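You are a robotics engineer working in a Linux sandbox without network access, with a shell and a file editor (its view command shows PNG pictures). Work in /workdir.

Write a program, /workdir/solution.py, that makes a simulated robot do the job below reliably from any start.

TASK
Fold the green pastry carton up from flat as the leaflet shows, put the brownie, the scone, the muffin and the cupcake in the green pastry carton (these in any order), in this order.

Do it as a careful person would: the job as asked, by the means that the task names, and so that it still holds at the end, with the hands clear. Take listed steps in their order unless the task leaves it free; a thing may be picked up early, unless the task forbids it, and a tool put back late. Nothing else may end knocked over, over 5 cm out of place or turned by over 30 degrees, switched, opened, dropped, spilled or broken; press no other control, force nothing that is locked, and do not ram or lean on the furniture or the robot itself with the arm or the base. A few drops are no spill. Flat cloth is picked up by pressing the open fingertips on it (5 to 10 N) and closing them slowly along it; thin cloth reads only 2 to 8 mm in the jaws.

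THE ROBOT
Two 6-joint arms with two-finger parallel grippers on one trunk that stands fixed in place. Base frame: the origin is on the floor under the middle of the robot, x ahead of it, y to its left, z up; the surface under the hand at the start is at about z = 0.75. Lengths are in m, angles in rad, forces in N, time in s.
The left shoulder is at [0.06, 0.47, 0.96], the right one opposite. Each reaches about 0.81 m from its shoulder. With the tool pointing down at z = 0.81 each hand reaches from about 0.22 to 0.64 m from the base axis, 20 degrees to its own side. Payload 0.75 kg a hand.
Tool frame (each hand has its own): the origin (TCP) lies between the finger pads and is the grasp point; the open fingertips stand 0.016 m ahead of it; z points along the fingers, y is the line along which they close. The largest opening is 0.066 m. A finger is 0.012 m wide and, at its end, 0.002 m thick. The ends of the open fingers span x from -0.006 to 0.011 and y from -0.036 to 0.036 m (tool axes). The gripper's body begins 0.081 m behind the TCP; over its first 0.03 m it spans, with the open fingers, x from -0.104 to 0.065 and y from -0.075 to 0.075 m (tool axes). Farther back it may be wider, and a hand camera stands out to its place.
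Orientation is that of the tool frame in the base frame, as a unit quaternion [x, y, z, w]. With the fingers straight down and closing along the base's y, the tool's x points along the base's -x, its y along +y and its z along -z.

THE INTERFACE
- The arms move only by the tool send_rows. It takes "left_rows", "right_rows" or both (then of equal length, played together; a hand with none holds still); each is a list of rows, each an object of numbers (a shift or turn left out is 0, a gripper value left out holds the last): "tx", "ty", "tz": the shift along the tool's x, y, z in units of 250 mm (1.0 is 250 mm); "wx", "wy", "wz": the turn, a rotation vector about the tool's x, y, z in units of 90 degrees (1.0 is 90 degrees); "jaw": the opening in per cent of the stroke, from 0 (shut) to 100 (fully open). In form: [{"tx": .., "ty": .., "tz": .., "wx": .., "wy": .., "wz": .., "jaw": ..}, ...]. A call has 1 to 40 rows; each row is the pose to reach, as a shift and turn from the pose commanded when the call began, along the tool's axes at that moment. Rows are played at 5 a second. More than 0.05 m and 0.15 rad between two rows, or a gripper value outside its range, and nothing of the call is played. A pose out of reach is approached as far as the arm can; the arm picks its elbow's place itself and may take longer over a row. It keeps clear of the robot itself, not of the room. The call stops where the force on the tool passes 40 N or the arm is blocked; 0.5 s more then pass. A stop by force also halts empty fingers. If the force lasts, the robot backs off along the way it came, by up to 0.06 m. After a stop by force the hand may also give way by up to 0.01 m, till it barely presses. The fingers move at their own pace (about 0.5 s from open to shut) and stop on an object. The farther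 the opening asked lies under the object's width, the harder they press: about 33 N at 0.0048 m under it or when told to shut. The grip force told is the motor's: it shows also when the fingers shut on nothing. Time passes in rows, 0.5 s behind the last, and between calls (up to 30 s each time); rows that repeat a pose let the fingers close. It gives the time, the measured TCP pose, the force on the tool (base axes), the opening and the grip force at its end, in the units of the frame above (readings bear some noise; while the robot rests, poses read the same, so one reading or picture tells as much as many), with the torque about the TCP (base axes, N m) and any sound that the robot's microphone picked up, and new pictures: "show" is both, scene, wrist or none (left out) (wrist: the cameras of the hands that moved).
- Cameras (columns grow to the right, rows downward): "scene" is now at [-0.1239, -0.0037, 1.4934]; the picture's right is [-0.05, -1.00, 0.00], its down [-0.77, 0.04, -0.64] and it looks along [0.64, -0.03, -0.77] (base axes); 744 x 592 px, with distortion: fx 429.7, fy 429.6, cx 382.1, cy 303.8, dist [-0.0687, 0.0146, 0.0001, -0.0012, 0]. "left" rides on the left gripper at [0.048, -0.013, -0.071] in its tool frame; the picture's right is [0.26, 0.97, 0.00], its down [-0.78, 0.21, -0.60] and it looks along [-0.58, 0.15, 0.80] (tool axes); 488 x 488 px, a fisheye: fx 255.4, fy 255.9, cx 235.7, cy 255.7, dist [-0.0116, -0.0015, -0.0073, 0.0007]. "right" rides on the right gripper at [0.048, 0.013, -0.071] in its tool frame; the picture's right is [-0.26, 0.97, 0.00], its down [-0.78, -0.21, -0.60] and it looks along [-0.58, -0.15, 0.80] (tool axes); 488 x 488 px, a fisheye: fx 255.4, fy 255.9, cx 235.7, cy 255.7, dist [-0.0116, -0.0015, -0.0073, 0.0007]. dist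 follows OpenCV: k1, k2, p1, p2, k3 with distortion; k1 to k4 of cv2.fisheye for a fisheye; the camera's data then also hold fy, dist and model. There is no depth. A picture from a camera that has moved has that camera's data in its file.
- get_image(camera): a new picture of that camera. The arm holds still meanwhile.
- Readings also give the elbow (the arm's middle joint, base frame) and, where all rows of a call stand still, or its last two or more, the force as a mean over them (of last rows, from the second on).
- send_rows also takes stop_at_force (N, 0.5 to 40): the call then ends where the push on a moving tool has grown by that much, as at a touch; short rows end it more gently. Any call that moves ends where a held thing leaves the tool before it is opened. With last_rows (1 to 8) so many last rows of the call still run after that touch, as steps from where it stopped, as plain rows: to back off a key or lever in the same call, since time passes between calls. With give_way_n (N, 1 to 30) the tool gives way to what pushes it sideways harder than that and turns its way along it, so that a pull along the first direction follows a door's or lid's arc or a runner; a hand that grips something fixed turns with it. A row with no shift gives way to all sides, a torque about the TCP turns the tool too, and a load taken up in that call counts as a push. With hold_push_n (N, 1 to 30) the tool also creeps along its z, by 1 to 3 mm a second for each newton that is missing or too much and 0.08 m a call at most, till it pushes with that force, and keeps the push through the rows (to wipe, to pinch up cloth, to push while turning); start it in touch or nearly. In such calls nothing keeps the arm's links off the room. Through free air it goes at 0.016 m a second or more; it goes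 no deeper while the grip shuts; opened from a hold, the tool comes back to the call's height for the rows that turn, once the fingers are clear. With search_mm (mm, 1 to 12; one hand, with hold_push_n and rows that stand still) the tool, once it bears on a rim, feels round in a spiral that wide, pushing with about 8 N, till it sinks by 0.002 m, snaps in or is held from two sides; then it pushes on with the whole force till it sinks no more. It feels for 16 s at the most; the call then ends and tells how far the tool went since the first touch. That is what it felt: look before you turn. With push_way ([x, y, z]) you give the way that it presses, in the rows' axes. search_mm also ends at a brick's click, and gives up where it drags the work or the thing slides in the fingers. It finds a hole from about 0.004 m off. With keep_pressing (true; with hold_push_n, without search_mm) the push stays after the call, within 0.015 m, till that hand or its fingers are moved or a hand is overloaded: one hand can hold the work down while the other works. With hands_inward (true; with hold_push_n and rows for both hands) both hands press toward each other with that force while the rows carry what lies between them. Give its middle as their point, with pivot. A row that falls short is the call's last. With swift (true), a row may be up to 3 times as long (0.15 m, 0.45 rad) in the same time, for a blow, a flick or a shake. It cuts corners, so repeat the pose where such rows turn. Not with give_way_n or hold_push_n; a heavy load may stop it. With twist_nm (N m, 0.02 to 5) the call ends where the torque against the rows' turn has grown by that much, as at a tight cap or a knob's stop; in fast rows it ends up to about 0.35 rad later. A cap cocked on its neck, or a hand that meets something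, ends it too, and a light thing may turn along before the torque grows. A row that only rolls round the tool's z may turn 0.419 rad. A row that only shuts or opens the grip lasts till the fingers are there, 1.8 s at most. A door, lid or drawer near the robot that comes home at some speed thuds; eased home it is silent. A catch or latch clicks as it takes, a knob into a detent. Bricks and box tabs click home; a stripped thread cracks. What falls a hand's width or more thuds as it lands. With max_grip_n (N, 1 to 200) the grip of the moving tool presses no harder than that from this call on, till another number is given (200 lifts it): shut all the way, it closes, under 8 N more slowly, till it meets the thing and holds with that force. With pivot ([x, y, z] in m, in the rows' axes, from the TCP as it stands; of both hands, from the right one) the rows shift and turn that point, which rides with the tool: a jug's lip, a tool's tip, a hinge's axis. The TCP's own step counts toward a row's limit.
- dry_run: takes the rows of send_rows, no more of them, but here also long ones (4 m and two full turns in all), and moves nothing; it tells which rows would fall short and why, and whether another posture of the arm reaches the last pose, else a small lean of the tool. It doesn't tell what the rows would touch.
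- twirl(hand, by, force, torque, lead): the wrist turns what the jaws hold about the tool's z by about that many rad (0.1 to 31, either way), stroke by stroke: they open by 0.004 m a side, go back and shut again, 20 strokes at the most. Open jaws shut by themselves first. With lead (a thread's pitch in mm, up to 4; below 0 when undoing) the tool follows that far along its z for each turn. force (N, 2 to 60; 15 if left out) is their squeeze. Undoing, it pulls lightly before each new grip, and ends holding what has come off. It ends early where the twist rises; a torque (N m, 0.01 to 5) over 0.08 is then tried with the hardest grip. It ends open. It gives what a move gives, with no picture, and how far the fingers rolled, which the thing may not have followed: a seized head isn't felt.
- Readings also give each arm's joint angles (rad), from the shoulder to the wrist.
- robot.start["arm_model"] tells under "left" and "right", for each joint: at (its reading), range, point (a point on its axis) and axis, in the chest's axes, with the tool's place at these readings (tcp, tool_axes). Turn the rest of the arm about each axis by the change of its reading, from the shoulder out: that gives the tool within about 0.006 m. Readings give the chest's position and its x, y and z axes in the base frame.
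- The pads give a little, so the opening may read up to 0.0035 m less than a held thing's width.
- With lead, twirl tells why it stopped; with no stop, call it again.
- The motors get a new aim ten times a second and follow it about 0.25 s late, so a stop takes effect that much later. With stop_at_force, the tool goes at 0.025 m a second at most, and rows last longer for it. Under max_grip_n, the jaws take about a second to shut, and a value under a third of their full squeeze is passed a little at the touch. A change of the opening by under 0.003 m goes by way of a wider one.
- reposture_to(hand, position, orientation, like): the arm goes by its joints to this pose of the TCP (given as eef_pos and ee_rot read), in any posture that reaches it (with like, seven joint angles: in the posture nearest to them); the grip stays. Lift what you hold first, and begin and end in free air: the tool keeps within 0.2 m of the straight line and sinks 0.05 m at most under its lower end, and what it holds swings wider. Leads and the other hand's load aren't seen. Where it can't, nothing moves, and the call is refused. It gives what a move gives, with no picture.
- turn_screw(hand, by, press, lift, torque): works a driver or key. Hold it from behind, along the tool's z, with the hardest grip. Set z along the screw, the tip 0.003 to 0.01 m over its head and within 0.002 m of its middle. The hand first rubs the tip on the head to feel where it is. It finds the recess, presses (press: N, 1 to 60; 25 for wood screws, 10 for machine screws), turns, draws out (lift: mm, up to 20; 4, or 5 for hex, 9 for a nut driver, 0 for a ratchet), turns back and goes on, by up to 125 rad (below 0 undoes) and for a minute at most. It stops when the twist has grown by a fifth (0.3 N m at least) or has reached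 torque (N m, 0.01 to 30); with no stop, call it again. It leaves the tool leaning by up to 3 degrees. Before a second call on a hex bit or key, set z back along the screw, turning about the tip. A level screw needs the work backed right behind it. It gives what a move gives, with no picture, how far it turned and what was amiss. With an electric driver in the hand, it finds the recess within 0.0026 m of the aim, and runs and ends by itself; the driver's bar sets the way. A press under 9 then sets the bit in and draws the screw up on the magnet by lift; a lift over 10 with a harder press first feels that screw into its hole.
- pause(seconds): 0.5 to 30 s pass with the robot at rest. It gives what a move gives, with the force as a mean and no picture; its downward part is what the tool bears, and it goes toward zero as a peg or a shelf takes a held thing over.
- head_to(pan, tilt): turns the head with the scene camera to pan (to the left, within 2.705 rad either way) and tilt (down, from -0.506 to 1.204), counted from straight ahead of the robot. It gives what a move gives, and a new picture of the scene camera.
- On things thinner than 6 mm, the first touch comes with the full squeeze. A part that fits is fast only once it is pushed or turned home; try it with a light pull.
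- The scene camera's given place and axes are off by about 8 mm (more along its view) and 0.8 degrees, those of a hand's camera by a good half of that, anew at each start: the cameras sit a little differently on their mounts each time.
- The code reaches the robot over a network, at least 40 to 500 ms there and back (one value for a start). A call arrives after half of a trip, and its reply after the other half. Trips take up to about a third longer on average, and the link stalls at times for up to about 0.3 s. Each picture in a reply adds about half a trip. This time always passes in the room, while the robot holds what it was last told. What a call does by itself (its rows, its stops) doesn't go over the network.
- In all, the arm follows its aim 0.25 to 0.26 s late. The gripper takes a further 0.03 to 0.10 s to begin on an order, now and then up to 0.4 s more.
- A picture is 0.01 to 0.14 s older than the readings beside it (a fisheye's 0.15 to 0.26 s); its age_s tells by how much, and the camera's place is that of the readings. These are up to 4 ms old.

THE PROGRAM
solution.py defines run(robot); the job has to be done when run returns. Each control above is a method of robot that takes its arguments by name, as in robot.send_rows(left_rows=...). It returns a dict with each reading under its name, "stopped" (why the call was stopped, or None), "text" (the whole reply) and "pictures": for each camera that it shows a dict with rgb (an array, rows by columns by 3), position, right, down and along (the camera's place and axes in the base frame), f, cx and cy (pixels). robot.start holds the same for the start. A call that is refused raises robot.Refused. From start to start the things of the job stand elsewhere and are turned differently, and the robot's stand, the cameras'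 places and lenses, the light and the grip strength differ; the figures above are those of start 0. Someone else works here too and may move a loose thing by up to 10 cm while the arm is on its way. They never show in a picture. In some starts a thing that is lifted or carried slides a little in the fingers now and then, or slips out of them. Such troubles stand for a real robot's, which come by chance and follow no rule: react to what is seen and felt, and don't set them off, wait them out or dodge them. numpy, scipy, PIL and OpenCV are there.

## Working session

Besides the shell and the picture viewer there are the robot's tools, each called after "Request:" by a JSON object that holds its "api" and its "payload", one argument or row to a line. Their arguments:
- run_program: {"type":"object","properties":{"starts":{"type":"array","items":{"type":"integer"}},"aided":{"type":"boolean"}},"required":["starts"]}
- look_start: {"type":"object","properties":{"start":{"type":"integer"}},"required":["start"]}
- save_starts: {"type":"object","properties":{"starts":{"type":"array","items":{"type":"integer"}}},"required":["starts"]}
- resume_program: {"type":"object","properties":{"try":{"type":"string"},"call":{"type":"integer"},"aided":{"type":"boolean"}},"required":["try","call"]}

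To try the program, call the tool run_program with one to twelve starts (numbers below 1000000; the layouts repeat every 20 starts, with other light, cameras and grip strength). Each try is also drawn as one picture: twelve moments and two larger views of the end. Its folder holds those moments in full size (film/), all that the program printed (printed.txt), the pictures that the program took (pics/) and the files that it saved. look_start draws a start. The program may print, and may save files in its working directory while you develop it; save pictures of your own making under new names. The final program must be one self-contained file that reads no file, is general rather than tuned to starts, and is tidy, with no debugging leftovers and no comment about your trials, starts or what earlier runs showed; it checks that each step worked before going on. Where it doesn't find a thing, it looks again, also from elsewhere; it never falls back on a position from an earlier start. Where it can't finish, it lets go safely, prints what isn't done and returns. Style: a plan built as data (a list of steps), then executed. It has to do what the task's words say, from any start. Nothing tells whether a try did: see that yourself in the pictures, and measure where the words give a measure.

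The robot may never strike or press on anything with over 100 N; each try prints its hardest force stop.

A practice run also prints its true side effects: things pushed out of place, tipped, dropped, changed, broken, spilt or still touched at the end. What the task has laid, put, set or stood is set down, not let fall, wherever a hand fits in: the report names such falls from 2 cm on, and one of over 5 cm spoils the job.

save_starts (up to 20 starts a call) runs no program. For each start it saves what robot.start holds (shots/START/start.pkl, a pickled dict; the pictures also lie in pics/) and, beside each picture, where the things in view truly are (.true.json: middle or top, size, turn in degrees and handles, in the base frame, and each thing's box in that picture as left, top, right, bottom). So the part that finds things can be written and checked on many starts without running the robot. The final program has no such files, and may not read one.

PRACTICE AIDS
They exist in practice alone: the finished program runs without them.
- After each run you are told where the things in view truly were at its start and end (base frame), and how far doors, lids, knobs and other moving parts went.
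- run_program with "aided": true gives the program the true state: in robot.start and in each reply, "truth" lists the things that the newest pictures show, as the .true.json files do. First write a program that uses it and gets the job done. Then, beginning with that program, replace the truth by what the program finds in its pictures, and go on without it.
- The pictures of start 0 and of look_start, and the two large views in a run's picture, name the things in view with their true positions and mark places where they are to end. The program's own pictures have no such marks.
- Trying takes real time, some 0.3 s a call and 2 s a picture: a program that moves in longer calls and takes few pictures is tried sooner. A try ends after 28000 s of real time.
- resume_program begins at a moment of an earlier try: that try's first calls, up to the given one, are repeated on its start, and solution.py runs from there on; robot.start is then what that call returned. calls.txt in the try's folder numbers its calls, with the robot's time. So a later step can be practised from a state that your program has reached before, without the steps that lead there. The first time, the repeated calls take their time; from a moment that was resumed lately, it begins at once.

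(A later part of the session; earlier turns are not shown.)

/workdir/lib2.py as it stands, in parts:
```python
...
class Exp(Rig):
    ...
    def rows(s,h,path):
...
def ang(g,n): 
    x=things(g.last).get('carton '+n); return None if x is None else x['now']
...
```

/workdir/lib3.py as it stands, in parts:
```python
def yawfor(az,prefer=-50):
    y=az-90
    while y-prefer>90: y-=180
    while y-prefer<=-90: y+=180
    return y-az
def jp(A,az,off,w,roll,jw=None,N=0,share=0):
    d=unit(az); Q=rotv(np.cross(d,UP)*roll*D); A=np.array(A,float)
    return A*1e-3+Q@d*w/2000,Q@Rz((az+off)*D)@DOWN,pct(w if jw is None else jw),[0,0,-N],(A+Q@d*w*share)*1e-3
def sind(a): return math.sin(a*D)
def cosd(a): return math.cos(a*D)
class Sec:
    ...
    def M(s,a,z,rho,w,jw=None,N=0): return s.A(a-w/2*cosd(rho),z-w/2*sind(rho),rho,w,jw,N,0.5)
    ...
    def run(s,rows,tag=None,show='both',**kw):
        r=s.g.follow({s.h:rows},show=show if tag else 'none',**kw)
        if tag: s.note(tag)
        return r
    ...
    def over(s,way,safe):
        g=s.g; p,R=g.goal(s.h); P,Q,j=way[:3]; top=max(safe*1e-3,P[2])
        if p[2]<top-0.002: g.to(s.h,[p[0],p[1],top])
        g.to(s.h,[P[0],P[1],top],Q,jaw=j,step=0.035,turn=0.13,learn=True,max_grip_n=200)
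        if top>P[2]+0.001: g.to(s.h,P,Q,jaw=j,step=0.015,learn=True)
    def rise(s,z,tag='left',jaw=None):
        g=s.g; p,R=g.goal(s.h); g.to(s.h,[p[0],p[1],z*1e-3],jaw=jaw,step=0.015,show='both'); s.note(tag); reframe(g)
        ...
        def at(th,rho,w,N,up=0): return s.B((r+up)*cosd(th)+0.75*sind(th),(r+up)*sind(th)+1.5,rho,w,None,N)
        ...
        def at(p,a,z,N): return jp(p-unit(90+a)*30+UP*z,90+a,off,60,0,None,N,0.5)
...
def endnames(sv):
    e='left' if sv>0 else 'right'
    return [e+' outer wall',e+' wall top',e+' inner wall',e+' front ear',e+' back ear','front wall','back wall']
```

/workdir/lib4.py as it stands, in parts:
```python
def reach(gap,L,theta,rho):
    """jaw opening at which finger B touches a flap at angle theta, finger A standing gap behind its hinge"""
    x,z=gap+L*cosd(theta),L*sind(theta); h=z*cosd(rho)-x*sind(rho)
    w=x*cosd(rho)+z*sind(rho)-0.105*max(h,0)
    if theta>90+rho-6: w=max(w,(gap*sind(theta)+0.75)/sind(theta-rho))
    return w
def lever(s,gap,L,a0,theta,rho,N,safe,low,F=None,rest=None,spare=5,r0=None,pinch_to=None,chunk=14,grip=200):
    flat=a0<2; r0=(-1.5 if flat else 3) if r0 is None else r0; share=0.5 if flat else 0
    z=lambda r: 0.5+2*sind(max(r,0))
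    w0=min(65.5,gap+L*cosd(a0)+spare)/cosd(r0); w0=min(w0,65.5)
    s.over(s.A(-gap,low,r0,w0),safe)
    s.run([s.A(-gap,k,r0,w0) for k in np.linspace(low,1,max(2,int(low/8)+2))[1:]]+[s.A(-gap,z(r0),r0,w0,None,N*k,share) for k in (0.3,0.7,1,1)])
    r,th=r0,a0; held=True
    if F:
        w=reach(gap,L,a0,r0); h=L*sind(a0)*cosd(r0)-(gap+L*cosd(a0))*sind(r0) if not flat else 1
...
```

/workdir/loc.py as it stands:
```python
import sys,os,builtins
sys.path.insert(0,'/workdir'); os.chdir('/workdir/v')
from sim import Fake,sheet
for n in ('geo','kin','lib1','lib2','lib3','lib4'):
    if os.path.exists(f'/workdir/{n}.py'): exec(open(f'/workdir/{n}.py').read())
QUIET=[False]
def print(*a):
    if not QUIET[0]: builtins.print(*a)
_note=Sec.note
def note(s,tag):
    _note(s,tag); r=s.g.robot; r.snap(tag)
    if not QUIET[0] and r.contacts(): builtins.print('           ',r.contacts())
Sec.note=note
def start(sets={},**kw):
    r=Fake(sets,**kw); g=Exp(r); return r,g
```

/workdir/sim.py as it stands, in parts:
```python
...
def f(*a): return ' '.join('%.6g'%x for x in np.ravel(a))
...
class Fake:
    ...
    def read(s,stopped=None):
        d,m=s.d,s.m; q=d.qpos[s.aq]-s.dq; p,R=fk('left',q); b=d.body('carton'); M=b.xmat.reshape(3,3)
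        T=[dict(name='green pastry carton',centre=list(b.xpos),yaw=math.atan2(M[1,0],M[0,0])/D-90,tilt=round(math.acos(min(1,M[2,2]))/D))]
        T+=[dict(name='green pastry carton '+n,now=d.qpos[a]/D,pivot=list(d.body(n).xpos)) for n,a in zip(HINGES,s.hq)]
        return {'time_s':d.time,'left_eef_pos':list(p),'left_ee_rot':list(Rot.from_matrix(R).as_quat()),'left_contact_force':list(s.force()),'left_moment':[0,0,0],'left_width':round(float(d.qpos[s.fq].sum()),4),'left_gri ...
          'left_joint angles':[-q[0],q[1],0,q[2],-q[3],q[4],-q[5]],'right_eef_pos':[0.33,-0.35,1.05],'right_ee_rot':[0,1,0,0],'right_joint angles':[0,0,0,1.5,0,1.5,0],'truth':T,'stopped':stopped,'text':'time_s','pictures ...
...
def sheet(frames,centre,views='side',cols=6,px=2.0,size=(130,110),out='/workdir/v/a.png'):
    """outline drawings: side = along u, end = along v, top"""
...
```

View /workdir/v/a.png

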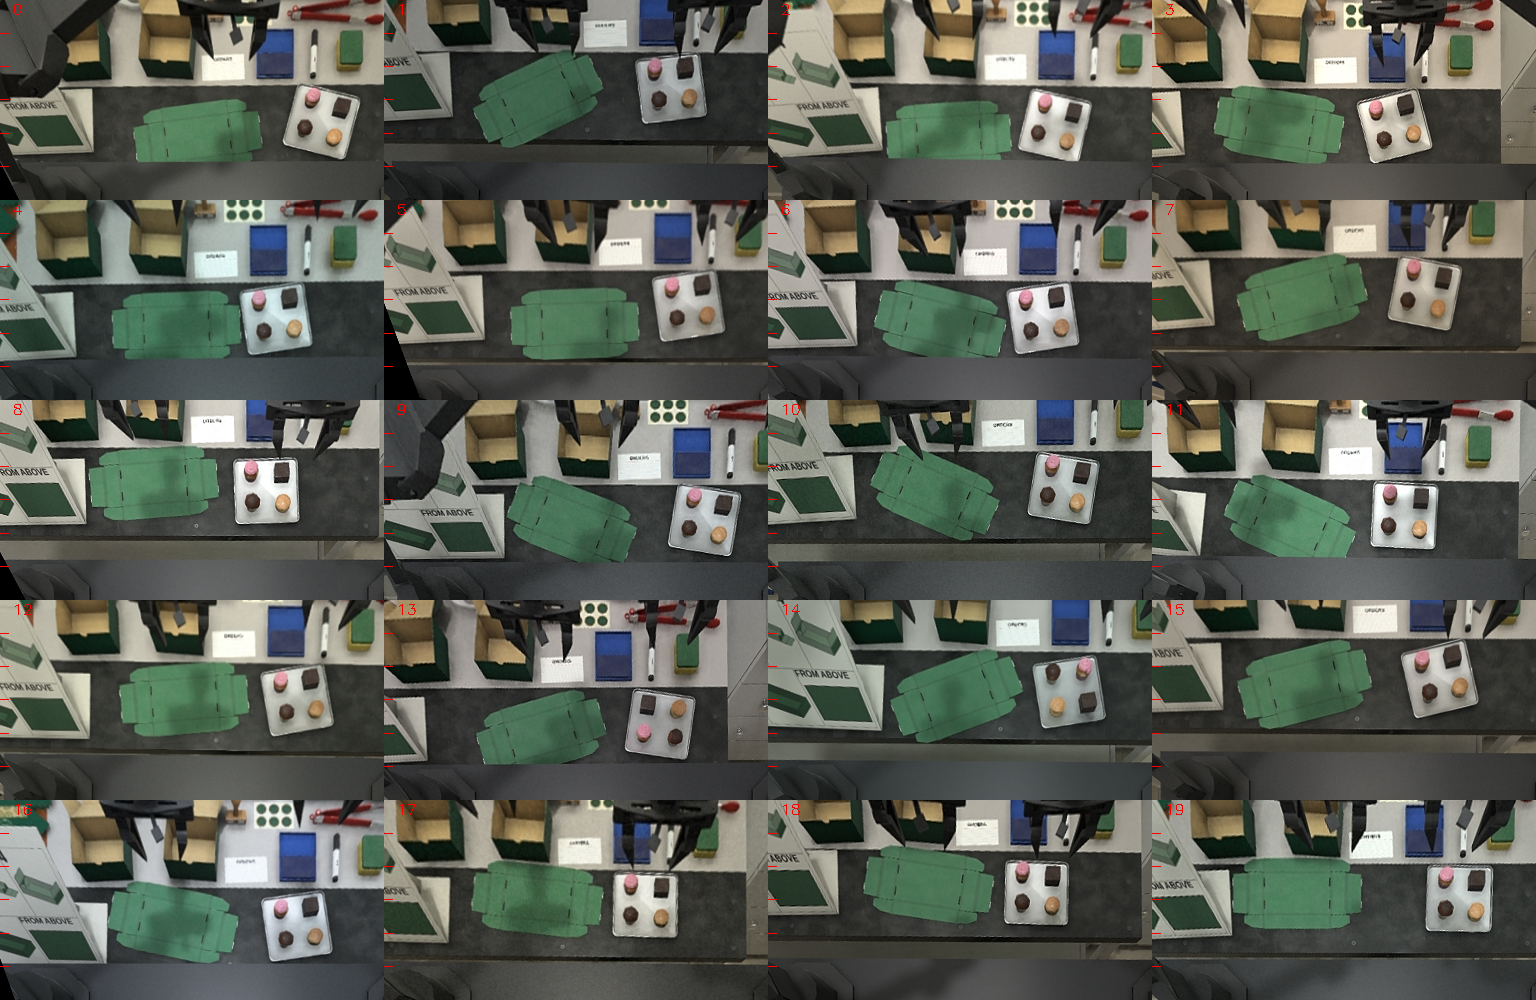

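```bash
cd /workdir; cat >> lib4.py <<'E'
def hook(s,alpha,beta,r=36,P=8,drag=8,rho=-15,safe=85):
    K=lambda a: 46.8*np.array([cosd(a+1),sind(a+1)])+[0,0.75]
    def tip(a,phi): return K(a)+r*np.array([-cosd(phi),-sind(phi)])+0.75*np.array([-sind(phi),cosd(phi)])
    def opening(A,a,rho,spare):
        d=np.array([cosd(rho),sind(rho)]); n=np.array([-d[1],d[0]]); k=K(a)+[1.5,0]-A; w=k@d-0.105*max(0,k@n)
        if a>84+rho: w=max(w,(A[1]*cosd(a)-A[0]*sind(a)+0.75)/sind(a-rho))
        return min(66,w+spare)
    phi0=alpha+beta-180; a1=alpha+8; A0=tip(alpha,phi0); rows=[]
    s.over(s.A(A0[0]+2,A0[1]+8,rho,58),safe)
    for k in np.linspace(0,1,7):
        A=tip(alpha+8*k,phi0*(1-k)-3*k); rows.append(s.A(A[0]-drag*0.5*k,A[1],rho,58,None,1.5*k))
    s.run(rows,'down'); rows=[]; sh=drag*0.5
    for k,(a,phi) in enumerate(((a1+4,2),(70,9),(75,17),(80,27))):
        A=tip(max(a,a1),phi); rows+=[s.A(A[0]-sh-drag*0.5*(k+1)/4,A[1],rho,opening(A,a,rho,8),None,P)]*2
    s.run(rows,'lever'); rows=[]; sh=drag
    for a,phi,rr,sp,N in ((83,37,rho,2,P),(85,48,rho,0,P*0.8),(87,60,rho*0.8,-1,P*0.6),(89,72,rho*0.5,-2,P*0.4),(90,82,rho*0.2,-2,P*0.3),(90,90,0,-3,P*0.3)):
        A=tip(a,phi); A[1]=max(A[1],12); w=opening(A,a,rr,0); rows+=[s.A(A[0]-sh,A[1],rr,w+max(sp,0),max(0,w+sp),N)]*2
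    s.run(rows[:6],'sq1'); s.run(rows[6:]+[s.M(-2.3-sh,12,0,6,0,2)]*3,'sq2')
E
cat > s1.py <<'E'
exec(open('/workdir/loc.py').read())
fr=[]
for al,be in ((50,78),(56,80),(62,80)):
    S={'back wall':82,'front wall':82,'left back ear':86,'left front ear':86,'right back ear':70,'right front ear':70,'left outer wall':al,'left wall top':2,'left inner wall':be}
    r,g=start(S); n=endnames(1); c=r.d.body('left outer wall').xpos.copy()
    hook(Sec(g,(0,100.8),90,n),al,be); fr+=r.frames
sheet(fr,c+[0,0.0,0],cols=4,px=2.5)
E
python3 s1.py 2>&1 | cut -c1-150
```

```text
  down   #3 [60/12/106/89/89/85/85] A -15,44 t0 r-15 w58.0 g0 F-0,0,2 c0,-1,1 y-0
            lbackear|linner=1.1 lfrontear|linner=1.1 fin-1|linner=2.1
  lever  #4 [49/2/78/86/86/82/82] A -27,24 t6 r-14 w39.0 g0 F0,-0,0 c-3,-25,1 y-0
  sq1    #5 [56/3/75/81/83/79/82] A -22,15 t2 r-11 w18.0 g1 F-1,1,4 c-3,-31,34 y-1
            fin-1|lbackear=4.4 lfrontear|louter=2.7 fin-1|lfrontear=3.8 fin1|lwalltop=1.4
  sq2    #6 [49/27/38/86/86/82/82] A -23,20 t0 r-1 w11.1 g21 F-3,1,14 c-0,-40,1 y0
            fin-1|louter=18.7 fin1|lwalltop=17.1 fin1|linner=4.6 fin-1|linner=25.5
  down   #3 [63/11/104/87/87/83/83] A -19,45 t0 r-15 w58.0 g0 F0,0,1 c-0,-1,1 y0
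            fin-1|linner=0.8
  lever  #4 [56/2/80/86/86/82/82] A -27,24 t6 r-14 w39.0 g0 F0,0,0 c-3,-12,1 y-0
  sq1    #5 [59/1/75/82/83/80/81] A -22,14 t3 r-11 w18.4 g4 F-1,0,2 c-3,-28,33 y-0
            lbackear|louter=1.5 fin-1|lbackear=1.9 lfrontear|louter=1.1 fin-1|lfrontear=1.2 fin1|lwalltop=3.3 fin-1|linner=9.1
  sq2    #6 [51/13/54/86/86/82/82] A -23,20 t1 r-1 w12.6 g21 F-3,2,15 c-1,-38,1 y-0
            fin-1|louter=16.8 fin1|lwalltop=16.3 fin1|linner=5.6 fin-1|linner=35.2
  down   #3 [69/10/100/86/86/82/82] A -23,46 t0 r-15 w58.0 g0 F0,0,0 c-0,-1,1 y0
            fin-1|linner=0.5
  lever  #4 [62/2/80/86/86/82/82] A -28,24 t6 r-14 w40.7 g0 F0,0,0 c-3,-2,1 y0
  sq1    #5 [52/1/78/86/86/82/82] A -23,14 t2 r-11 w23.5 g21 F-0,0,1 c-3,-21,2 y-0
            fin1|lwalltop=22.4 fin-1|linner=63.7
  sq2    #6 [58/5/69/81/81/79/79] A -19,16 t0 r-0 w16.2 g21 F-3,2,11 c-0,-30,16 y-0
            fin-1|lbackear=0.3 fin-1|lfrontear=0.3 fin-1|louter=9.0 fin1|lwalltop=16.6 fin1|linner=5.7 fin-1|linner=53.9
```

View /workdir/v/a.png

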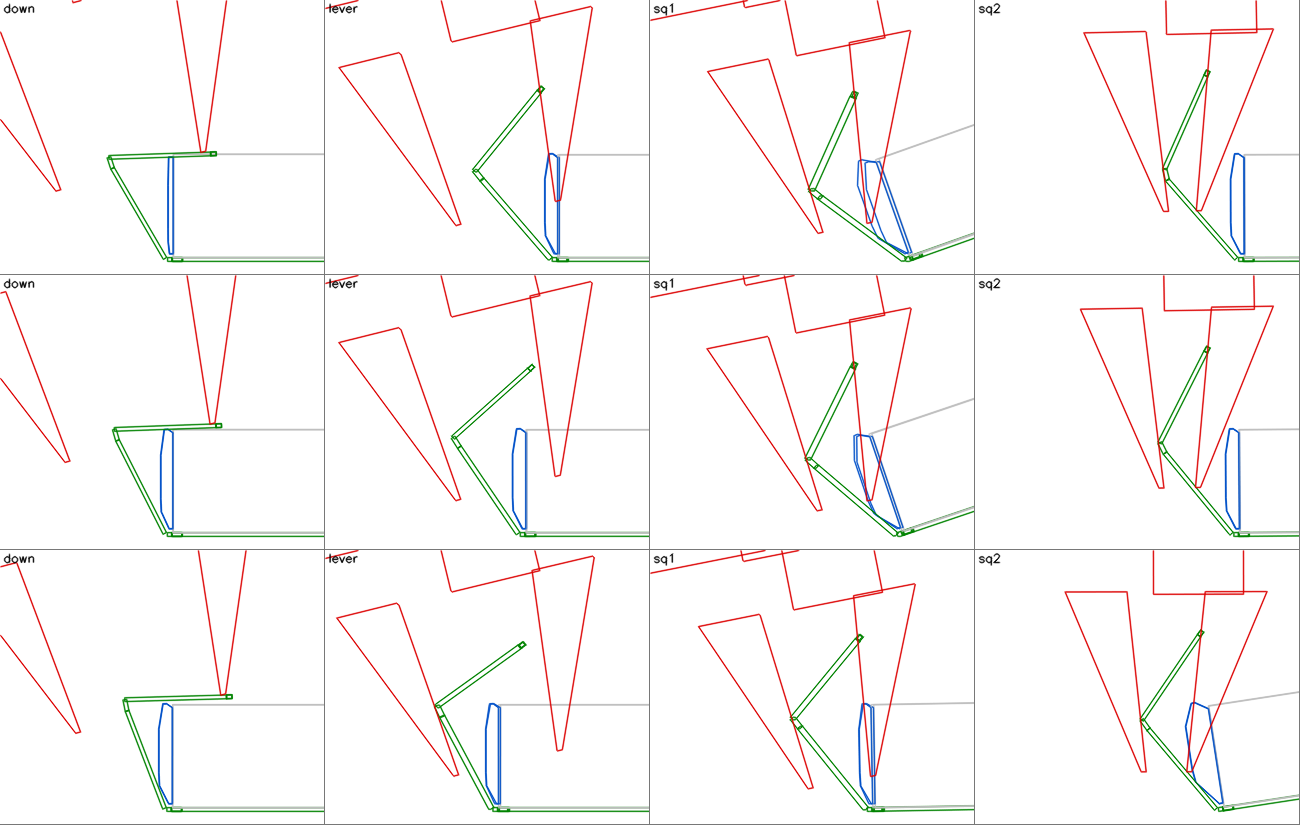

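```bash
cd /workdir; cat > s1.py <<'E'
exec(open('/workdir/loc.py').read())
fr=[]
for al,be,rr,dr in ((50,78,33,0),(56,80,33,0),(62,80,31,0)):
    S={'back wall':82,'front wall':82,'left back ear':86,'left front ear':86,'right back ear':70,'right front ear':70,'left outer wall':al,'left wall top':2,'left inner wall':be}
    r,g=start(S); n=endnames(1); c=r.d.body('left outer wall').xpos.copy(); r.film=1
    hook(Sec(g,(0,100.8),90,n),al,be,r=rr,drag=dr); i=[k for k,f in enumerate(r.frames) if f[0]=='down'][0]; fr+=[r.frames[i+k] for k in (0,2,4,6,8,12,16,20)]
sheet(fr,c+[0,0.0,0],cols=8,px=2.2,size=(90,85))
E
python3 s1.py 2>&1 | cut -c1-150
```

```text
  down   #3 [57/12/106/89/89/85/85] A -8,44 t0 r-15 w58.0 g0 F-0,0,2 c0,-0,1 y-0
            lbackear|linner=1.1 lfrontear|linner=1.1 fin-1|linner=2.5
  lever  #4 [82/16/113/88/88/86/86] A -22,30 t1 r-15 w36.7 g1 F0,-1,3 c-1,2,1 y0
            lbackear|linner=2.9 lfrontear|linner=2.9 fin-1|linner=2.6
  sq1    #5 [89/31/127/89/89/84/84] A -12,17 t3 r-11 w16.7 g2 F-0,0,2 c-4,3,1 y-1
            lbackear|linner=1.3 lfrontear|linner=1.3 fin1|louter=1.9 fin-1|linner=1.9
  sq2    #6 [91/41/138/90/90/83/83] A -4,13 t-0 r0 w4.6 g21 F-0,-0,-0 c-0,0,1 y-0
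            lbackear|louter=3.4 lbackear|linner=12.0 lfrontear|louter=3.4 lfrontear|linner=12.0 fin1|louter=21.9 fin-1|linner=22.0
  down   #3 [62/11/104/87/87/83/83] A -12,45 t0 r-15 w58.0 g0 F0,0,1 c0,-0,1 y-0
            fin-1|linner=0.9
  lever  #4 [83/16/114/88/88/85/85] A -21,29 t3 r-14 w36.7 g1 F0,-1,2 c-2,4,1 y0
            lbackear|linner=1.9 lfrontear|linner=1.9 fin-1|linner=2.0
  sq1    #5 [89/29/128/89/89/84/84] A -12,17 t3 r-11 w16.7 g2 F-0,0,2 c-4,3,1 y-1
            lbackear|linner=1.1 lfrontear|linner=1.1 fin1|louter=1.7 fin-1|linner=1.8
  sq2    #6 [91/41/138/90/90/83/83] A -4,13 t-0 r0 w4.6 g21 F-2,6,20 c-0,0,1 y-0
            lbackear|louter=1.0 lbackear|linner=6.7 lfrontear|louter=1.0 lfrontear|linner=6.7 fin1|louter=23.7 fin-1|linner=17.7
  down   #3 [68/10/100/86/86/82/82] A -14,46 t0 r-15 w58.0 g0 F0,0,1 c-0,-0,1 y0
            fin-1|linner=0.6
  lever  #4 [82/15/113/88/88/84/84] A -18,29 t4 r-14 w35.1 g0 F0,-0,2 c-3,9,1 y0
            lbackear|linner=1.6 lfrontear|linner=1.6 fin-1|linner=1.7
  sq1    #5 [89/29/129/89/89/83/83] A -11,18 t3 r-11 w15.8 g2 F-0,0,2 c-4,4,1 y-1
            lbackear|linner=0.8 lfrontear|linner=0.8 fin1|louter=2.0 fin-1|linner=1.8
  sq2    #6 [91/41/138/90/90/83/83] A -5,15 t0 r0 w4.6 g21 F-2,4,16 c-0,-0,1 y-0
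            lbackear|louter=1.1 lbackear|linner=6.7 lfrontear|louter=1.1 lfrontear|linner=6.7 fin1|louter=23.2 fin-1|linner=18.7
```

View /workdir/v/a.png

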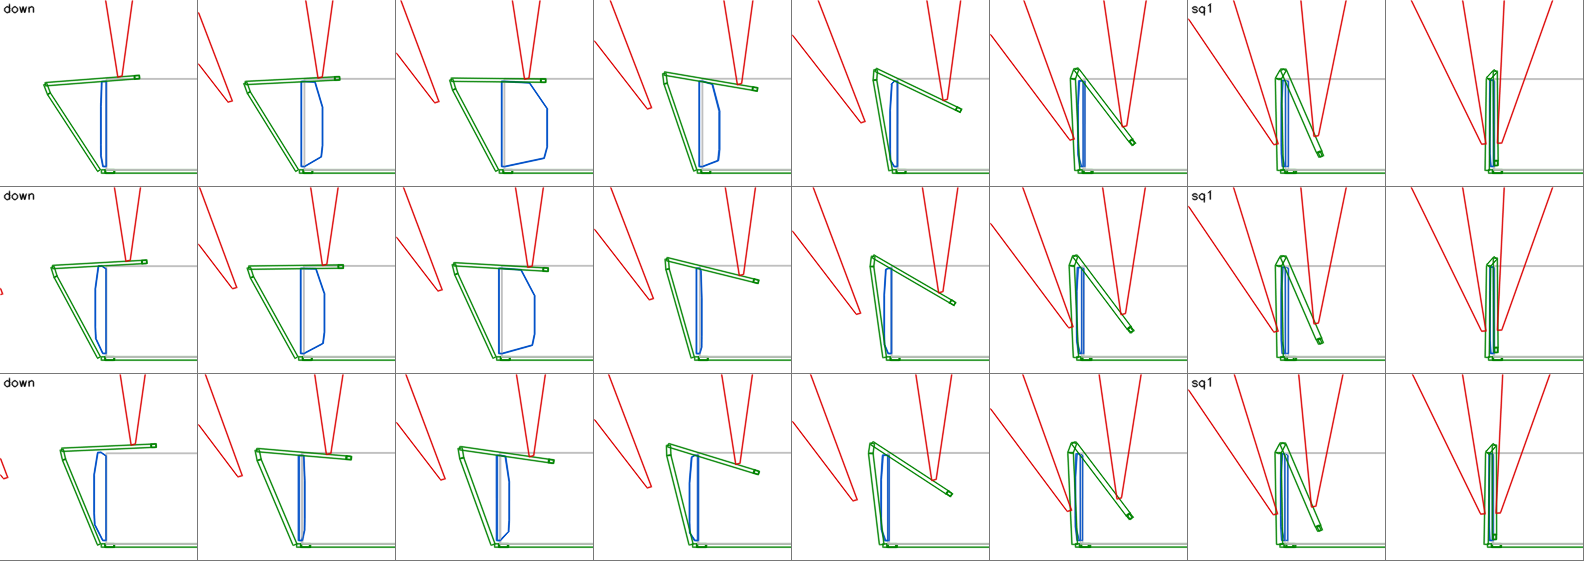

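```bash
cd /workdir; cat >> lib4.py <<'E'
def ear(g,su,sv,names,N=18,anchor=(12,-39),key=((-20,15),(-10,22),(2,23),(14,19),(23,9),(27,-3),(26,-14),(23,-21)),rho=10):
    s=Sec(g,(0,0),90,names); at=lambda n,v: np.array([su*(61-n),sv*(98.5+v)]); a=at(*anchor)
    ds=[at(*k)-a for k in key]; az=np.unwrap([math.atan2(d[1],d[0]) for d in ds])/D; ws=[float(np.hypot(*d))/cosd(rho) for d in ds]; off=yawfor((az[0]+az[-1])/2)
    def pose(x,z=0.5,n=N):
        i=np.arange(len(key)); w=np.interp(x,i,ws); return jp((*a,z),np.interp(x,i,az),off,w,rho,None,n)
    s.over(pose(0,50,0),58); s.run([pose(0,z,0) for z in (40,28,16,6,1)]+[pose(0,0.5,N*k) for k in (0.5,1,1)],'land'); m=len(key)-1
    s.run([pose(x) for x in np.arange(0.5,4.1,0.5)],'e1'); s.run([pose(x) for x in np.arange(4.5,m+0.1,0.5)]+[pose(m)],'e2')
    s.run([pose(x) for x in np.arange(m-1,3.1,-1)]+[pose(3.3),pose(3.3,0.5,N*0.3),pose(3.3,3,0)],'back'); s.rise(58)
E
cat > s1.py <<'E'
exec(open('/workdir/loc.py').read())
S={'back wall':81,'front wall':81,'left back ear':3}
r,g=start(S); n=endnames(1); c=r.d.body('left outer wall').xpos.copy()
lever(Sec(g,(0,147.6),90,n),20,41,0,62,35,18,58,7,F=5,pinch_to=35)
ear(g,1,1,n); ear(g,-1,1,n)
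lever(Sec(g,(0,147.6),90,n),24,42,ang(g,n[2]),142,14,18,58,45)
lever(Sec(g,(0,100.8),90,n),7,47.3,0,98,35,20,80,60,F=7,spare=11,pinch_to=35)
hook(Sec(g,(0,100.8),90,n),ang(g,n[0]),ang(g,n[1])+ang(g,n[2]),r=33,drag=0)
sheet([f for f in r.frames if f[0] in('e1','e2','land')],c+[0,-0.01,0],'top',px=1.6,size=(160,160),out='/workdir/v/b.png')
sheet([f for f in r.frames if f[0] not in('e1','e2','land','back')],c+[0,0.01,0],cols=7,px=1.7)
E
python3 s1.py 2>&1 | cut -c1-150
```

```text
  pinch  #4 [-0/2/10/-0/3/81/81] A -15,2 t0 r7 w57.3 g5 F-0,1,19 c0,2,1 y-0
            fin-1|louter=17.9 fin1|linner=6.7
  roll   #5 [-0/0/32/-0/3/81/81] A -15,2 t0 r22 w54.5 g5 F-0,1,18 c0,2,1 y-0
            fin-1|louter=13.4 fin1|linner=8.8
  roll   #6 [-0/0/51/-0/3/81/81] A -13,3 t0 r36 w50.1 g5 F-0,2,17 c0,2,1 y-0
            fin-1|louter=8.8 fin1|linner=10.8
   held True 53
  close  #7 [-0/0/23/-0/3/81/81] A -13,2 t1 r36 w48.3 g0 F-1,2,16 c0,-7,1 y0
            fin-1|louter=16.4
  closed #8 [-0/0/23/-0/3/81/81] A -13,2 t1 r36 w48.3 g0 F-0,2,16 c0,-7,1 y0
            fin-1|louter=16.3
  open   #9 [0/-0/23/-0/3/81/81] A -17,5 t-0 r20 w62.5 g0 F0,0,0 c0,-8,1 y0
  left   #10 [0/-0/23/-0/3/81/81] A -18,47 t-1 r20 w62.5 g0 F0,0,0 c0,-8,1 y0
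  land   #13 [0/-0/23/-0/3/81/81] A 56,2 t-64 r9 w62.3 g0 F-1,1,17 c0,-0,1 y-0
            carton|fin-1=17.3
  e1     #14 [0/-0/23/-0/84/81/80] A 61,2 t-42 r10 w49.8 g0 F-1,1,19 c-0,0,1 y0
            carton|fin-1=18.4 back|fin-1=0.8 fin1|lbackear=0.8
  e2     #15 [0/-0/23/-0/124/81/74] A 62,2 t-40 r10 w21.2 g0 F-2,2,20 c-0,0,1 y0
            carton|fin-1=19.1 back|fin-1=0.7 fin1|lbackear=1.9
  back   #16 [0/-0/23/-0/68/81/81] A 61,3 t-47 r10 w56.3 g0 F0,0,0 c3,-4,1 y0
  left   #17 [0/-0/23/-0/68/81/81] A 60,53 t-47 r10 w56.3 g0 F0,0,0 c3,-4,1 y0
  land   #20 [0/-0/23/-0/68/81/81] A 55,3 t65 r9 w63.4 g0 F-1,1,18 c0,-0,1 y-0
            carton|fin-1=18.2
  e1     #21 [0/-0/23/82/68/79/81] A 63,2 t43 r10 w49.7 g0 F-1,2,19 c-0,0,1 y-0
            carton|fin-1=18.3 fin-1|front=0.8 fin1|lfrontear=0.8
  e2     #22 [0/-0/23/122/68/73/81] A 64,2 t41 r9 w21.3 g0 F-0,3,19 c-1,0,1 y-0
            carton|fin-1=17.9 fin-1|front=0.9 fin1|lfrontear=1.9
  back   #23 [0/-0/23/69/68/81/81] A 61,3 t46 r10 w56.3 g0 F0,0,-0 c-1,-1,1 y-0
  left   #24 [0/-0/23/67/68/81/81] A 60,53 t46 r10 w56.3 g0 F0,0,0 c-1,-1,1 y-0
  close  #28 [-0/-1/35/67/68/81/81] A -8,3 t1 r14 w34.6 g13 F-3,6,23 c0,-10,1 y0
            fin1|linner=17.9 fin-1|linner=17.8
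  closed #29 [-0/-1/50/67/68/81/81] A -9,6 t-2 r17 w27.1 g21 F-5,8,32 c2,-13,1 y0
            fin1|linner=28.9 fin-1|linner=20.0
  open   #30 [0/1/25/67/68/81/81] A -20,5 t-2 r14 w36.3 g0 F0,0,-0 c2,-22,1 y0
  left   #31 [0/-0/23/67/68/81/81] A -21,54 t-1 r14 w36.3 g0 F0,0,0 c2,-22,1 y0
  pinch  #36 [0/-0/23/67/68/81/81] A 3,2 t-0 r8 w46.8 g0 F-1,2,21 c0,0,1 y-0
            fin-1|louter=21.3
   held False 9
  close  #37 [0/-0/23/67/68/81/81] A 2,2 t-0 r31 w46.2 g0 F-1,3,20 c0,-0,1 y-0
            fin-1|louter=19.6
  closed #38 [0/-0/23/67/68/81/81] A 2,2 t-0 r36 w21.2 g0 F-1,3,19 c-0,0,1 y0
            carton|fin-1=14.4 fin-1|louter=8.0
  open   #39 [0/-0/23/67/68/81/81] A -3,5 t-1 r20 w41.3 g0 F0,0,0 c0,-2,1 y-0
  left   #40 [0/-0/23/67/68/81/81] A -4,73 t-2 r20 w41.3 g0 F0,0,0 c0,-2,1 y-0
  down   #44 [0/0/24/67/68/81/81] A 17,15 t1 r-15 w58.1 g1 F-5,6,16 c-0,-5,1 y-0
            fin1|world=16.3
  lever  #45 [0/-0/23/67/68/81/81] A -15,24 t6 r-13 w36.6 g0 F0,0,0 c-3,-55,1 y0
  sq1    #46 [0/-0/23/67/68/81/81] A -11,15 t3 r-11 w16.5 g0 F0,0,0 c-3,-55,1 y0
  sq2    #47 [0/-0/23/67/68/81/81] A -0,10 t1 r0 w-1.7 g15 F0,0,0 c-3,-55,1 y0
```

View /workdir/v/a.png

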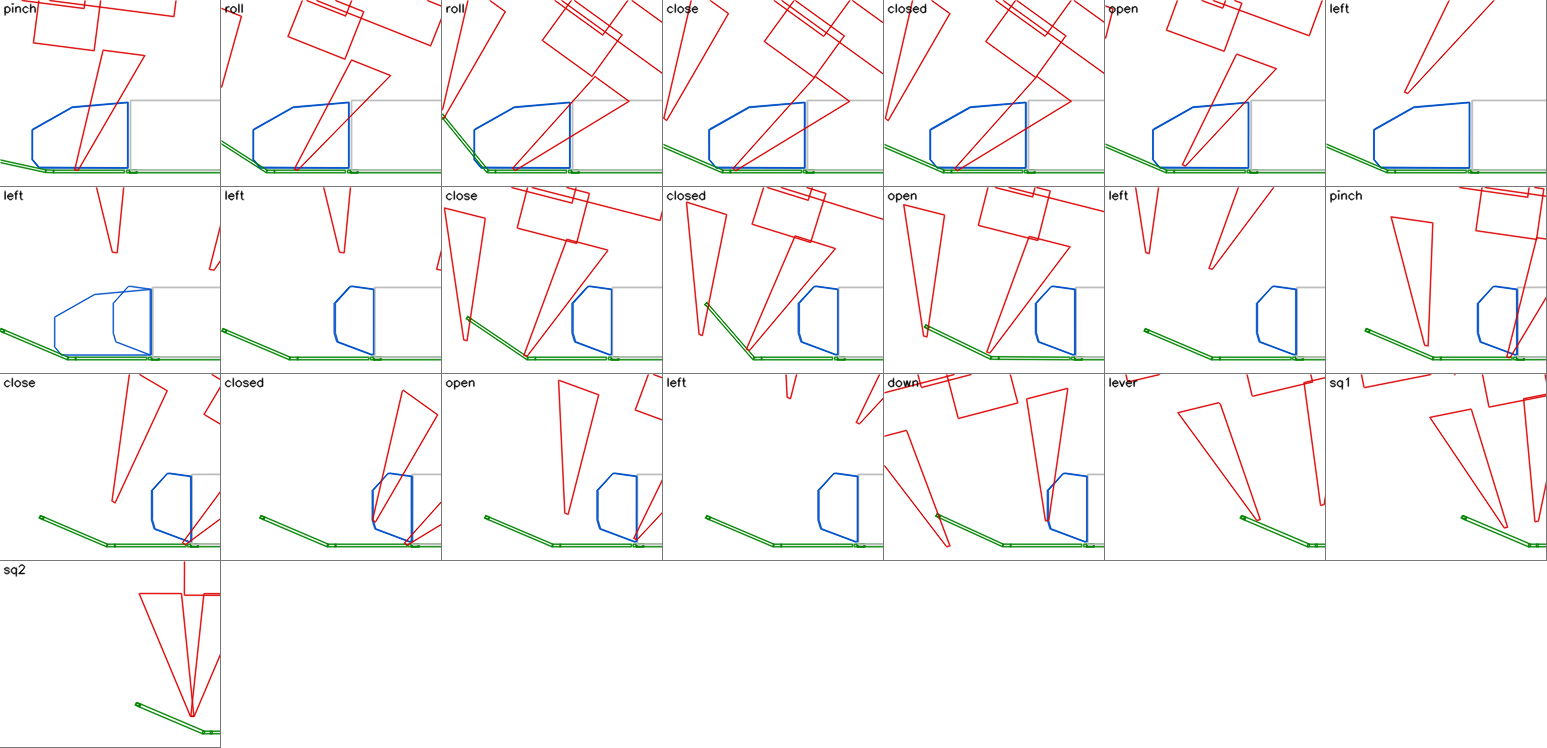

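```bash
cd /workdir; python3 - <<'E'
s=open('lib4.py').read()
a=s.index('def lever'); b=s.index('def hook')
s=s[:a]+'''def lever(s,gap,L,a0,theta,rho,N,safe,low,F=6,spare=5,chunk=14,grip=200,end=None):
    flat=a0<3; r0=-1.5 if flat else 3; share=0.5 if flat else 0; end=rho if end is None else end
    z=lambda r: 0.5+2*sind(max(r,0))
    w0=min(65.5,gap+L*cosd(a0)+spare)
    s.over(s.A(-gap,low,r0,w0),safe)
    s.run([s.A(-gap,k,r0,w0) for k in np.linspace(low,1,max(2,int(low/8)+2))[1:]]+[s.A(-gap,z(r0),r0,w0,None,N*k,share) for k in (0.3,0.7,1,1)])
    r,th=r0,a0; held=True; w=w0; jw=w0
    if a0<40:
        w=reach(gap,L,a0,r0); h=L*sind(a0)*cosd(r0)-(gap+L*cosd(a0))*sind(r0) if not flat else 1
        def angle(r): return r+math.asin(min(1,(h+gap*sind(r))/L))/D
        span=lambda r: reach(gap,L,angle(r),r)
        jw=w-7; w-=1.5; rows=[s.A(-gap,0.5,r0,w+2,jw,N,share)]*4
        if flat: rows+=[s.A(-gap,0.5,r0,w+1,jw,N,k) for k in (0.33,0.17)]+[s.A(-gap,0.5,r0+(7-r0)*(k/3)**1.5,w,jw,N) for k in range(4)]
        s.run(rows,'pinch',max_grip_n=F); r=7 if flat else r0; held=s.w()>jw+2 or not flat
        while held and r<rho and (flat or angle(r)-r<38):
            r1=min(rho,r+chunk); w=s.w(); dw=lambda k: w+span(k)-span(r)
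            if dw(r1)-5<jw: jw=min(jw-3.5,dw(r1)-6)
            s.run([s.A(-gap,z(k),k,dw(k),jw,N) for k in np.linspace(r,r1,4)[1:]],'roll'); r=r1; held=s.w()>jw+1.5 or not flat
        th=angle(r); w=s.w()
    if theta:
        n=max(4,int((theta-th)/7)); rows=[]; rs=r
        for k in np.arange(1,n+1)/n:
            t=th+(theta-th)*k; r=min(rs+(end-rs)*min(1,k*1.5),max(rs,t-42)); w=min(w,reach(gap,L,t,r)); jw=min(jw,w-1); rows.append(s.A(-gap,z(r),r,w,jw,N))
        s.run(rows[:n//2],'close',max_grip_n=grip); s.run(rows[n//2:]+[rows[-1]]*2,'closed'); th=theta; w=s.w()
    elif held:
        r1=r-12; s.run([s.A(-gap,z(k),k,w+span(k)-span(r),jw,N) for k in np.linspace(r,r1,4)[1:]]); r=r1; w=s.w()
    rest=0.6*(th-12)
    need=gap+L*cosd(rest)+5; r1=max(4,min(r,20,math.acos(min(1,need/66))/D)); w1=min(66,max(need/cosd(r1),w+12)); n=max(3,int((r-r1)/6)+1,int((w1-w)/7)); rows=[]
    for k in np.arange(1,n+1)/n:
        rr=r+(r1-r)*k; rows.append(s.A(-gap,z(rr),rr,w+(w1-w)*min(1,k*1.3),None,N*(1-0.3*k)))
    s.run(rows+[rows[-1],s.A(-gap,z(r1),r1,w1,None,N*0.3),s.A(-gap,z(r1)+3,r1,w1)],'open',max_grip_n=200)
    s.rise(safe); return held
'''+s[b:]
s=s.replace("anchor=(12,-39),key=((-20,15),(-10,22),(2,23),(14,19),(23,9),(27,-3),(26,-14),(23,-21))","anchor=(11,-40),key=((-20,14),(-10,21),(2,22),(14,18),(22,8),(25,-4),(22,-15),(17,-22),(13,-26))")
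open('lib4.py','w').write(s)
E
cat > s1.py <<'E'
exec(open('/workdir/loc.py').read())
S={'back wall':81,'front wall':81,'left back ear':3,'left inner wall':28}
r,g=start(S); n=endnames(1); c=r.d.body('left outer wall').xpos.copy()
ear(g,1,1,n); ear(g,-1,1,n)
lever(Sec(g,(0,147.6),90,n),22,42,ang(g,n[2]),148,28,18,58,45,F=5,spare=6)
lever(Sec(g,(0,100.8),90,n),7,47.3,0,0,38,20,80,60,F=7,spare=11)
lever(Sec(g,(0,100.8),90,n),16,47.3,ang(g,n[0]),104,35,20,80,60,F=7)
hook(Sec(g,(0,100.8),90,n),ang(g,n[0]),ang(g,n[1])+ang(g,n[2]),r=33,drag=0)
sheet([f for f in r.frames if f[0] not in('e1','e2','land','back','left')],c+[0,0.01,0],cols=7,px=1.7)
E
python3 s1.py 2>&1 | cut -c1-150
```

```text
  land   #3 [0/-0/28/-0/3/81/81] A 53,2 t-65 r9 w65.8 g0 F-1,1,18 c0,-0,1 y-0
            carton|fin-1=17.8
  e1     #4 [0/-0/28/-0/87/81/79] A 59,2 t-42 r10 w49.8 g0 F-1,0,19 c-0,0,1 y0
            carton|fin-1=18.3 back|fin-1=0.9 fin1|lbackear=0.9
  e2     #5 [0/-0/28/-0/140/81/70] A 63,2 t-44 r11 w15.5 g7 F-4,3,20 c1,-1,1 y-1
            carton|fin-1=19.9 fin1|lbackear=13.4 fin-1|lbackear=5.0
  back   #6 [0/-0/28/-0/80/81/81] A 59,3 t-47 r10 w56.3 g0 F0,0,0 c4,-4,1 y-1
  left   #7 [0/-0/28/-0/80/81/81] A 59,53 t-47 r10 w56.3 g0 F0,0,0 c4,-4,1 y-1
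  land   #10 [0/-0/28/-0/80/81/81] A 55,3 t66 r9 w62.9 g0 F-1,1,18 c0,-0,1 y-0
            carton|fin-1=18.3
  e1     #11 [0/-0/28/83/80/78/81] A 62,2 t44 r10 w49.7 g0 F-1,2,19 c-0,0,1 y-0
            carton|fin-1=18.1 fin-1|front=1.0 fin1|lfrontear=0.8
  e2     #12 [0/-0/28/139/80/71/81] A 66,2 t46 r11 w15.2 g6 F0,2,19 c-1,-0,1 y2
            carton|fin-1=18.7 fin1|lfrontear=10.0 fin-1|lfrontear=3.0
  back   #13 [0/-0/28/79/80/81/81] A 60,3 t46 r10 w56.3 g0 F0,0,0 c-1,-2,1 y2
  left   #14 [0/-0/28/79/80/81/81] A 60,53 t46 r10 w56.3 g0 F0,0,0 c-1,-2,1 y2
  pinch  #18 [-0/0/30/80/80/81/81] A -20,2 t1 r3 w55.4 g5 F0,-0,18 c0,0,1 y0
            fin-1|louter=15.2 fin1|linner=4.9
  roll   #19 [-0/9/53/90/90/84/84] A -19,2 t1 r17 w45.4 g0 F0,-0,16 c0,0,1 y0
            fin-1|lbackear=0.5 fin-1|lfrontear=0.6 fin-1|louter=15.0 fin1|linner=0.8
  roll   #20 [-0/15/70/99/99/88/87] A -17,2 t2 r28 w34.4 g0 F-0,1,16 c-0,-1,1 y0
            fin-1|lbackear=1.5 fin-1|lfrontear=1.8 fin-1|louter=13.4 fin1|linner=0.8
  close  #21 [-0/18/81/100/99/87/87] A -17,2 t2 r28 w24.7 g0 F-1,2,18 c-0,-1,1 y0
            fin-1|lbackear=1.1 fin-1|lfrontear=0.8 fin-1|louter=15.8 fin1|linner=1.0
  closed #22 [-0/22/90/100/99/87/87] A -17,2 t2 r29 w15.7 g0 F-1,2,19 c0,-1,1 y0
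            fin-1|lbackear=1.0 fin-1|lfrontear=0.6 fin-1|louter=16.9 fin1|linner=1.0
  open   #23 [-0/6/47/79/80/81/81] A -19,5 t-0 r20 w32.7 g0 F-0,0,0 c0,-18,1 y0
  left   #24 [-0/6/47/79/80/81/81] A -20,53 t-1 r20 w32.7 g0 F0,0,0 c0,-18,1 y0
  pinch  #29 [0/6/20/79/80/81/81] A 5,2 t-1 r8 w46.7 g0 F-1,2,22 c0,0,1 y-0
            fin-1|louter=21.7
  open   #30 [-0/6/20/79/80/81/81] A -2,4 t-2 r7 w58.0 g0 F0,0,0 c1,-2,1 y-0
  left   #31 [-0/6/20/79/80/81/81] A -4,77 t-2 r7 w58.0 g0 F0,0,0 c1,-2,1 y-0
  pinch  #35 [0/6/20/79/80/81/81] A -6,2 t0 r8 w55.7 g0 F-1,2,22 c0,-0,1 y-0
            carton|fin-1=21.5
  close  #36 [0/6/20/79/80/81/81] A -7,2 t-0 r13 w47.8 g0 F-2,3,22 c0,0,1 y-0
            carton|fin-1=21.8
  closed #37 [0/6/20/86/86/82/82] A -8,3 t0 r36 w24.4 g0 F-1,3,19 c-0,0,1 y0
            carton|fin-1=18.8
  open   #38 [-0/6/20/79/80/81/81] A -14,4 t-1 r20 w51.1 g0 F0,0,0 c1,-2,1 y-0
  left   #39 [-0/6/20/79/80/81/81] A -15,71 t-1 r20 w51.1 g0 F0,0,0 c1,-2,1 y-0
  down   #43 [0/7/21/79/80/81/81] A 17,15 t1 r-15 w58.1 g1 F-5,6,17 c-0,-3,1 y-0
            fin1|world=16.7
  lever  #44 [-0/6/20/79/80/81/81] A -15,25 t6 r-13 w36.6 g0 F0,0,0 c-3,-64,1 y0
  sq1    #45 [-0/6/20/79/80/81/81] A -11,15 t3 r-11 w16.5 g0 F-0,0,-0 c-3,-76,1 y-0
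  sq2    #46 [-2/2/34/79/80/81/81] A -9,18 t-1 r-0 w8.7 g21 F-2,2,9 c0,-81,1 y-0
            fin1|linner=23.0 fin-1|linner=26.8
```

View /workdir/v/a.png

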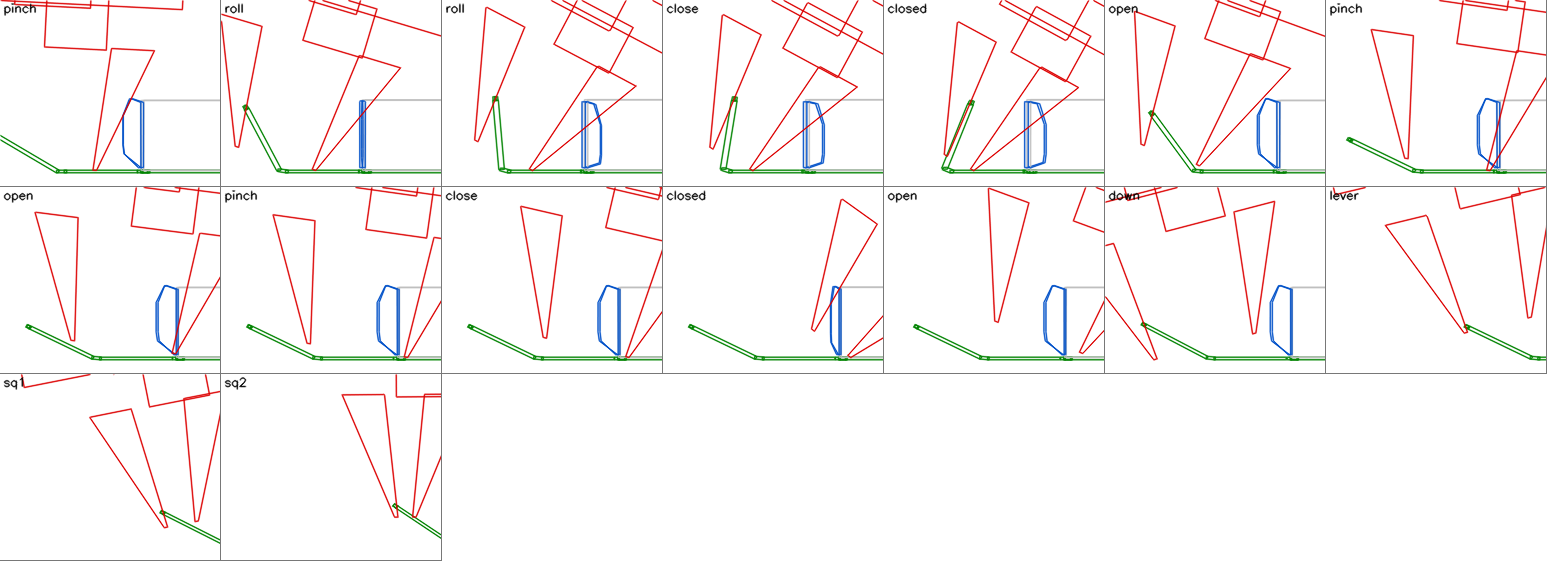

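```bash
cd /workdir; python3 - <<'E'
s=open('lib4.py').read()
s=s.replace("grip=200,end=None):","grip=200,end=None,extra=0):")
s=s.replace("w=min(w,reach(gap,L,t,r)); jw=min(jw,w-1)","w=min(w,reach(gap,L,t,r)-extra*0.6*k**2); jw=min(jw,w-1-extra*0.4*k**2)")
s=s.replace("    rest=0.6*(th-12)\n","    rest=0.6*(th-12)*0.7\n")
open('lib4.py','w').write(s)
E
sed -i 's/F=5,spare=6)/F=5,spare=6,extra=9)/' s1.py; sed -i 's/^ear(g,1,1,n); ear(g,-1,1,n)/QUIET[0]=True; ear(g,1,1,n); ear(g,-1,1,n); QUIET[0]=False/' s1.py
python3 s1.py 2>&1 | cut -c1-150
```

```text
  pinch  #18 [-0/0/30/80/80/81/81] A -20,2 t1 r3 w55.4 g5 F0,-0,18 c0,0,1 y0
            fin-1|louter=15.2 fin1|linner=4.9
  roll   #19 [-0/9/53/90/90/84/84] A -19,2 t1 r17 w45.4 g0 F0,-0,16 c0,0,1 y0
            fin-1|lbackear=0.5 fin-1|lfrontear=0.6 fin-1|louter=15.0 fin1|linner=0.8
  roll   #20 [-0/15/70/99/99/88/87] A -17,2 t2 r28 w34.4 g0 F-0,1,16 c-0,-1,1 y0
            fin-1|lbackear=1.5 fin-1|lfrontear=1.8 fin-1|louter=13.4 fin1|linner=0.8
  close  #21 [-0/19/83/100/99/87/87] A -17,2 t2 r28 w22.9 g0 F-1,2,18 c-0,-1,1 y0
            fin-1|lbackear=1.1 fin-1|lfrontear=0.9 fin-1|louter=15.6 fin1|linner=1.0
  closed #22 [-0/20/92/91/91/85/85] A -15,2 t3 r29 w6.8 g0 F-1,3,18 c0,-8,1 y1
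            fin-1|lbackear=0.7 fin-1|lfrontear=0.4 fin-1|louter=16.4 fin1|linner=0.9
  open   #23 [-0/5/53/80/81/81/81] A -20,4 t-0 r20 w53.0 g0 F0,0,0 c1,-12,1 y1
  left   #24 [-0/5/53/79/80/81/81] A -21,49 t-1 r20 w53.0 g0 F0,0,0 c1,-12,1 y1
  pinch  #29 [0/5/20/79/80/81/81] A 5,2 t-1 r8 w46.7 g0 F-1,3,21 c0,1,1 y-0
            fin-1|louter=21.1
  open   #30 [-0/5/20/79/80/81/81] A -2,4 t-2 r7 w58.0 g0 F0,0,0 c1,-2,1 y-0
  left   #31 [-0/5/20/79/80/81/81] A -3,77 t-2 r7 w58.0 g0 F0,0,0 c1,-2,1 y-0
  pinch  #35 [0/5/20/79/80/81/81] A -6,2 t0 r8 w55.7 g0 F-1,2,21 c0,0,1 y-0
            carton|fin-1=20.9
  close  #36 [0/5/20/79/80/81/81] A -7,2 t-0 r13 w47.8 g0 F-2,3,22 c0,0,1 y-0
            carton|fin-1=21.8
  closed #37 [0/5/20/86/86/82/82] A -7,3 t0 r36 w24.4 g0 F-1,3,19 c-0,0,1 y0
            carton|fin-1=18.8
  open   #38 [-0/5/20/79/80/81/81] A -14,4 t-1 r20 w61.7 g0 F0,0,0 c1,-2,1 y-0
  left   #39 [-0/5/20/79/80/81/81] A -14,70 t-1 r20 w61.7 g0 F0,0,0 c1,-2,1 y-0
  down   #43 [0/6/21/79/80/81/81] A 17,15 t1 r-15 w58.1 g1 F-5,6,17 c-0,-4,1 y-0
            fin1|world=17.0
  lever  #44 [-0/4/18/79/80/81/81] A -15,25 t6 r-13 w36.6 g0 F-0,0,0 c-3,-59,1 y0
  sq1    #45 [-0/5/20/79/80/81/81] A -11,15 t3 r-11 w16.5 g0 F0,0,0 c-3,-59,1 y0
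  sq2    #46 [-0/5/20/79/80/81/81] A -1,10 t1 r0 w-1.7 g15 F0,0,0 c-3,-59,1 y0
```

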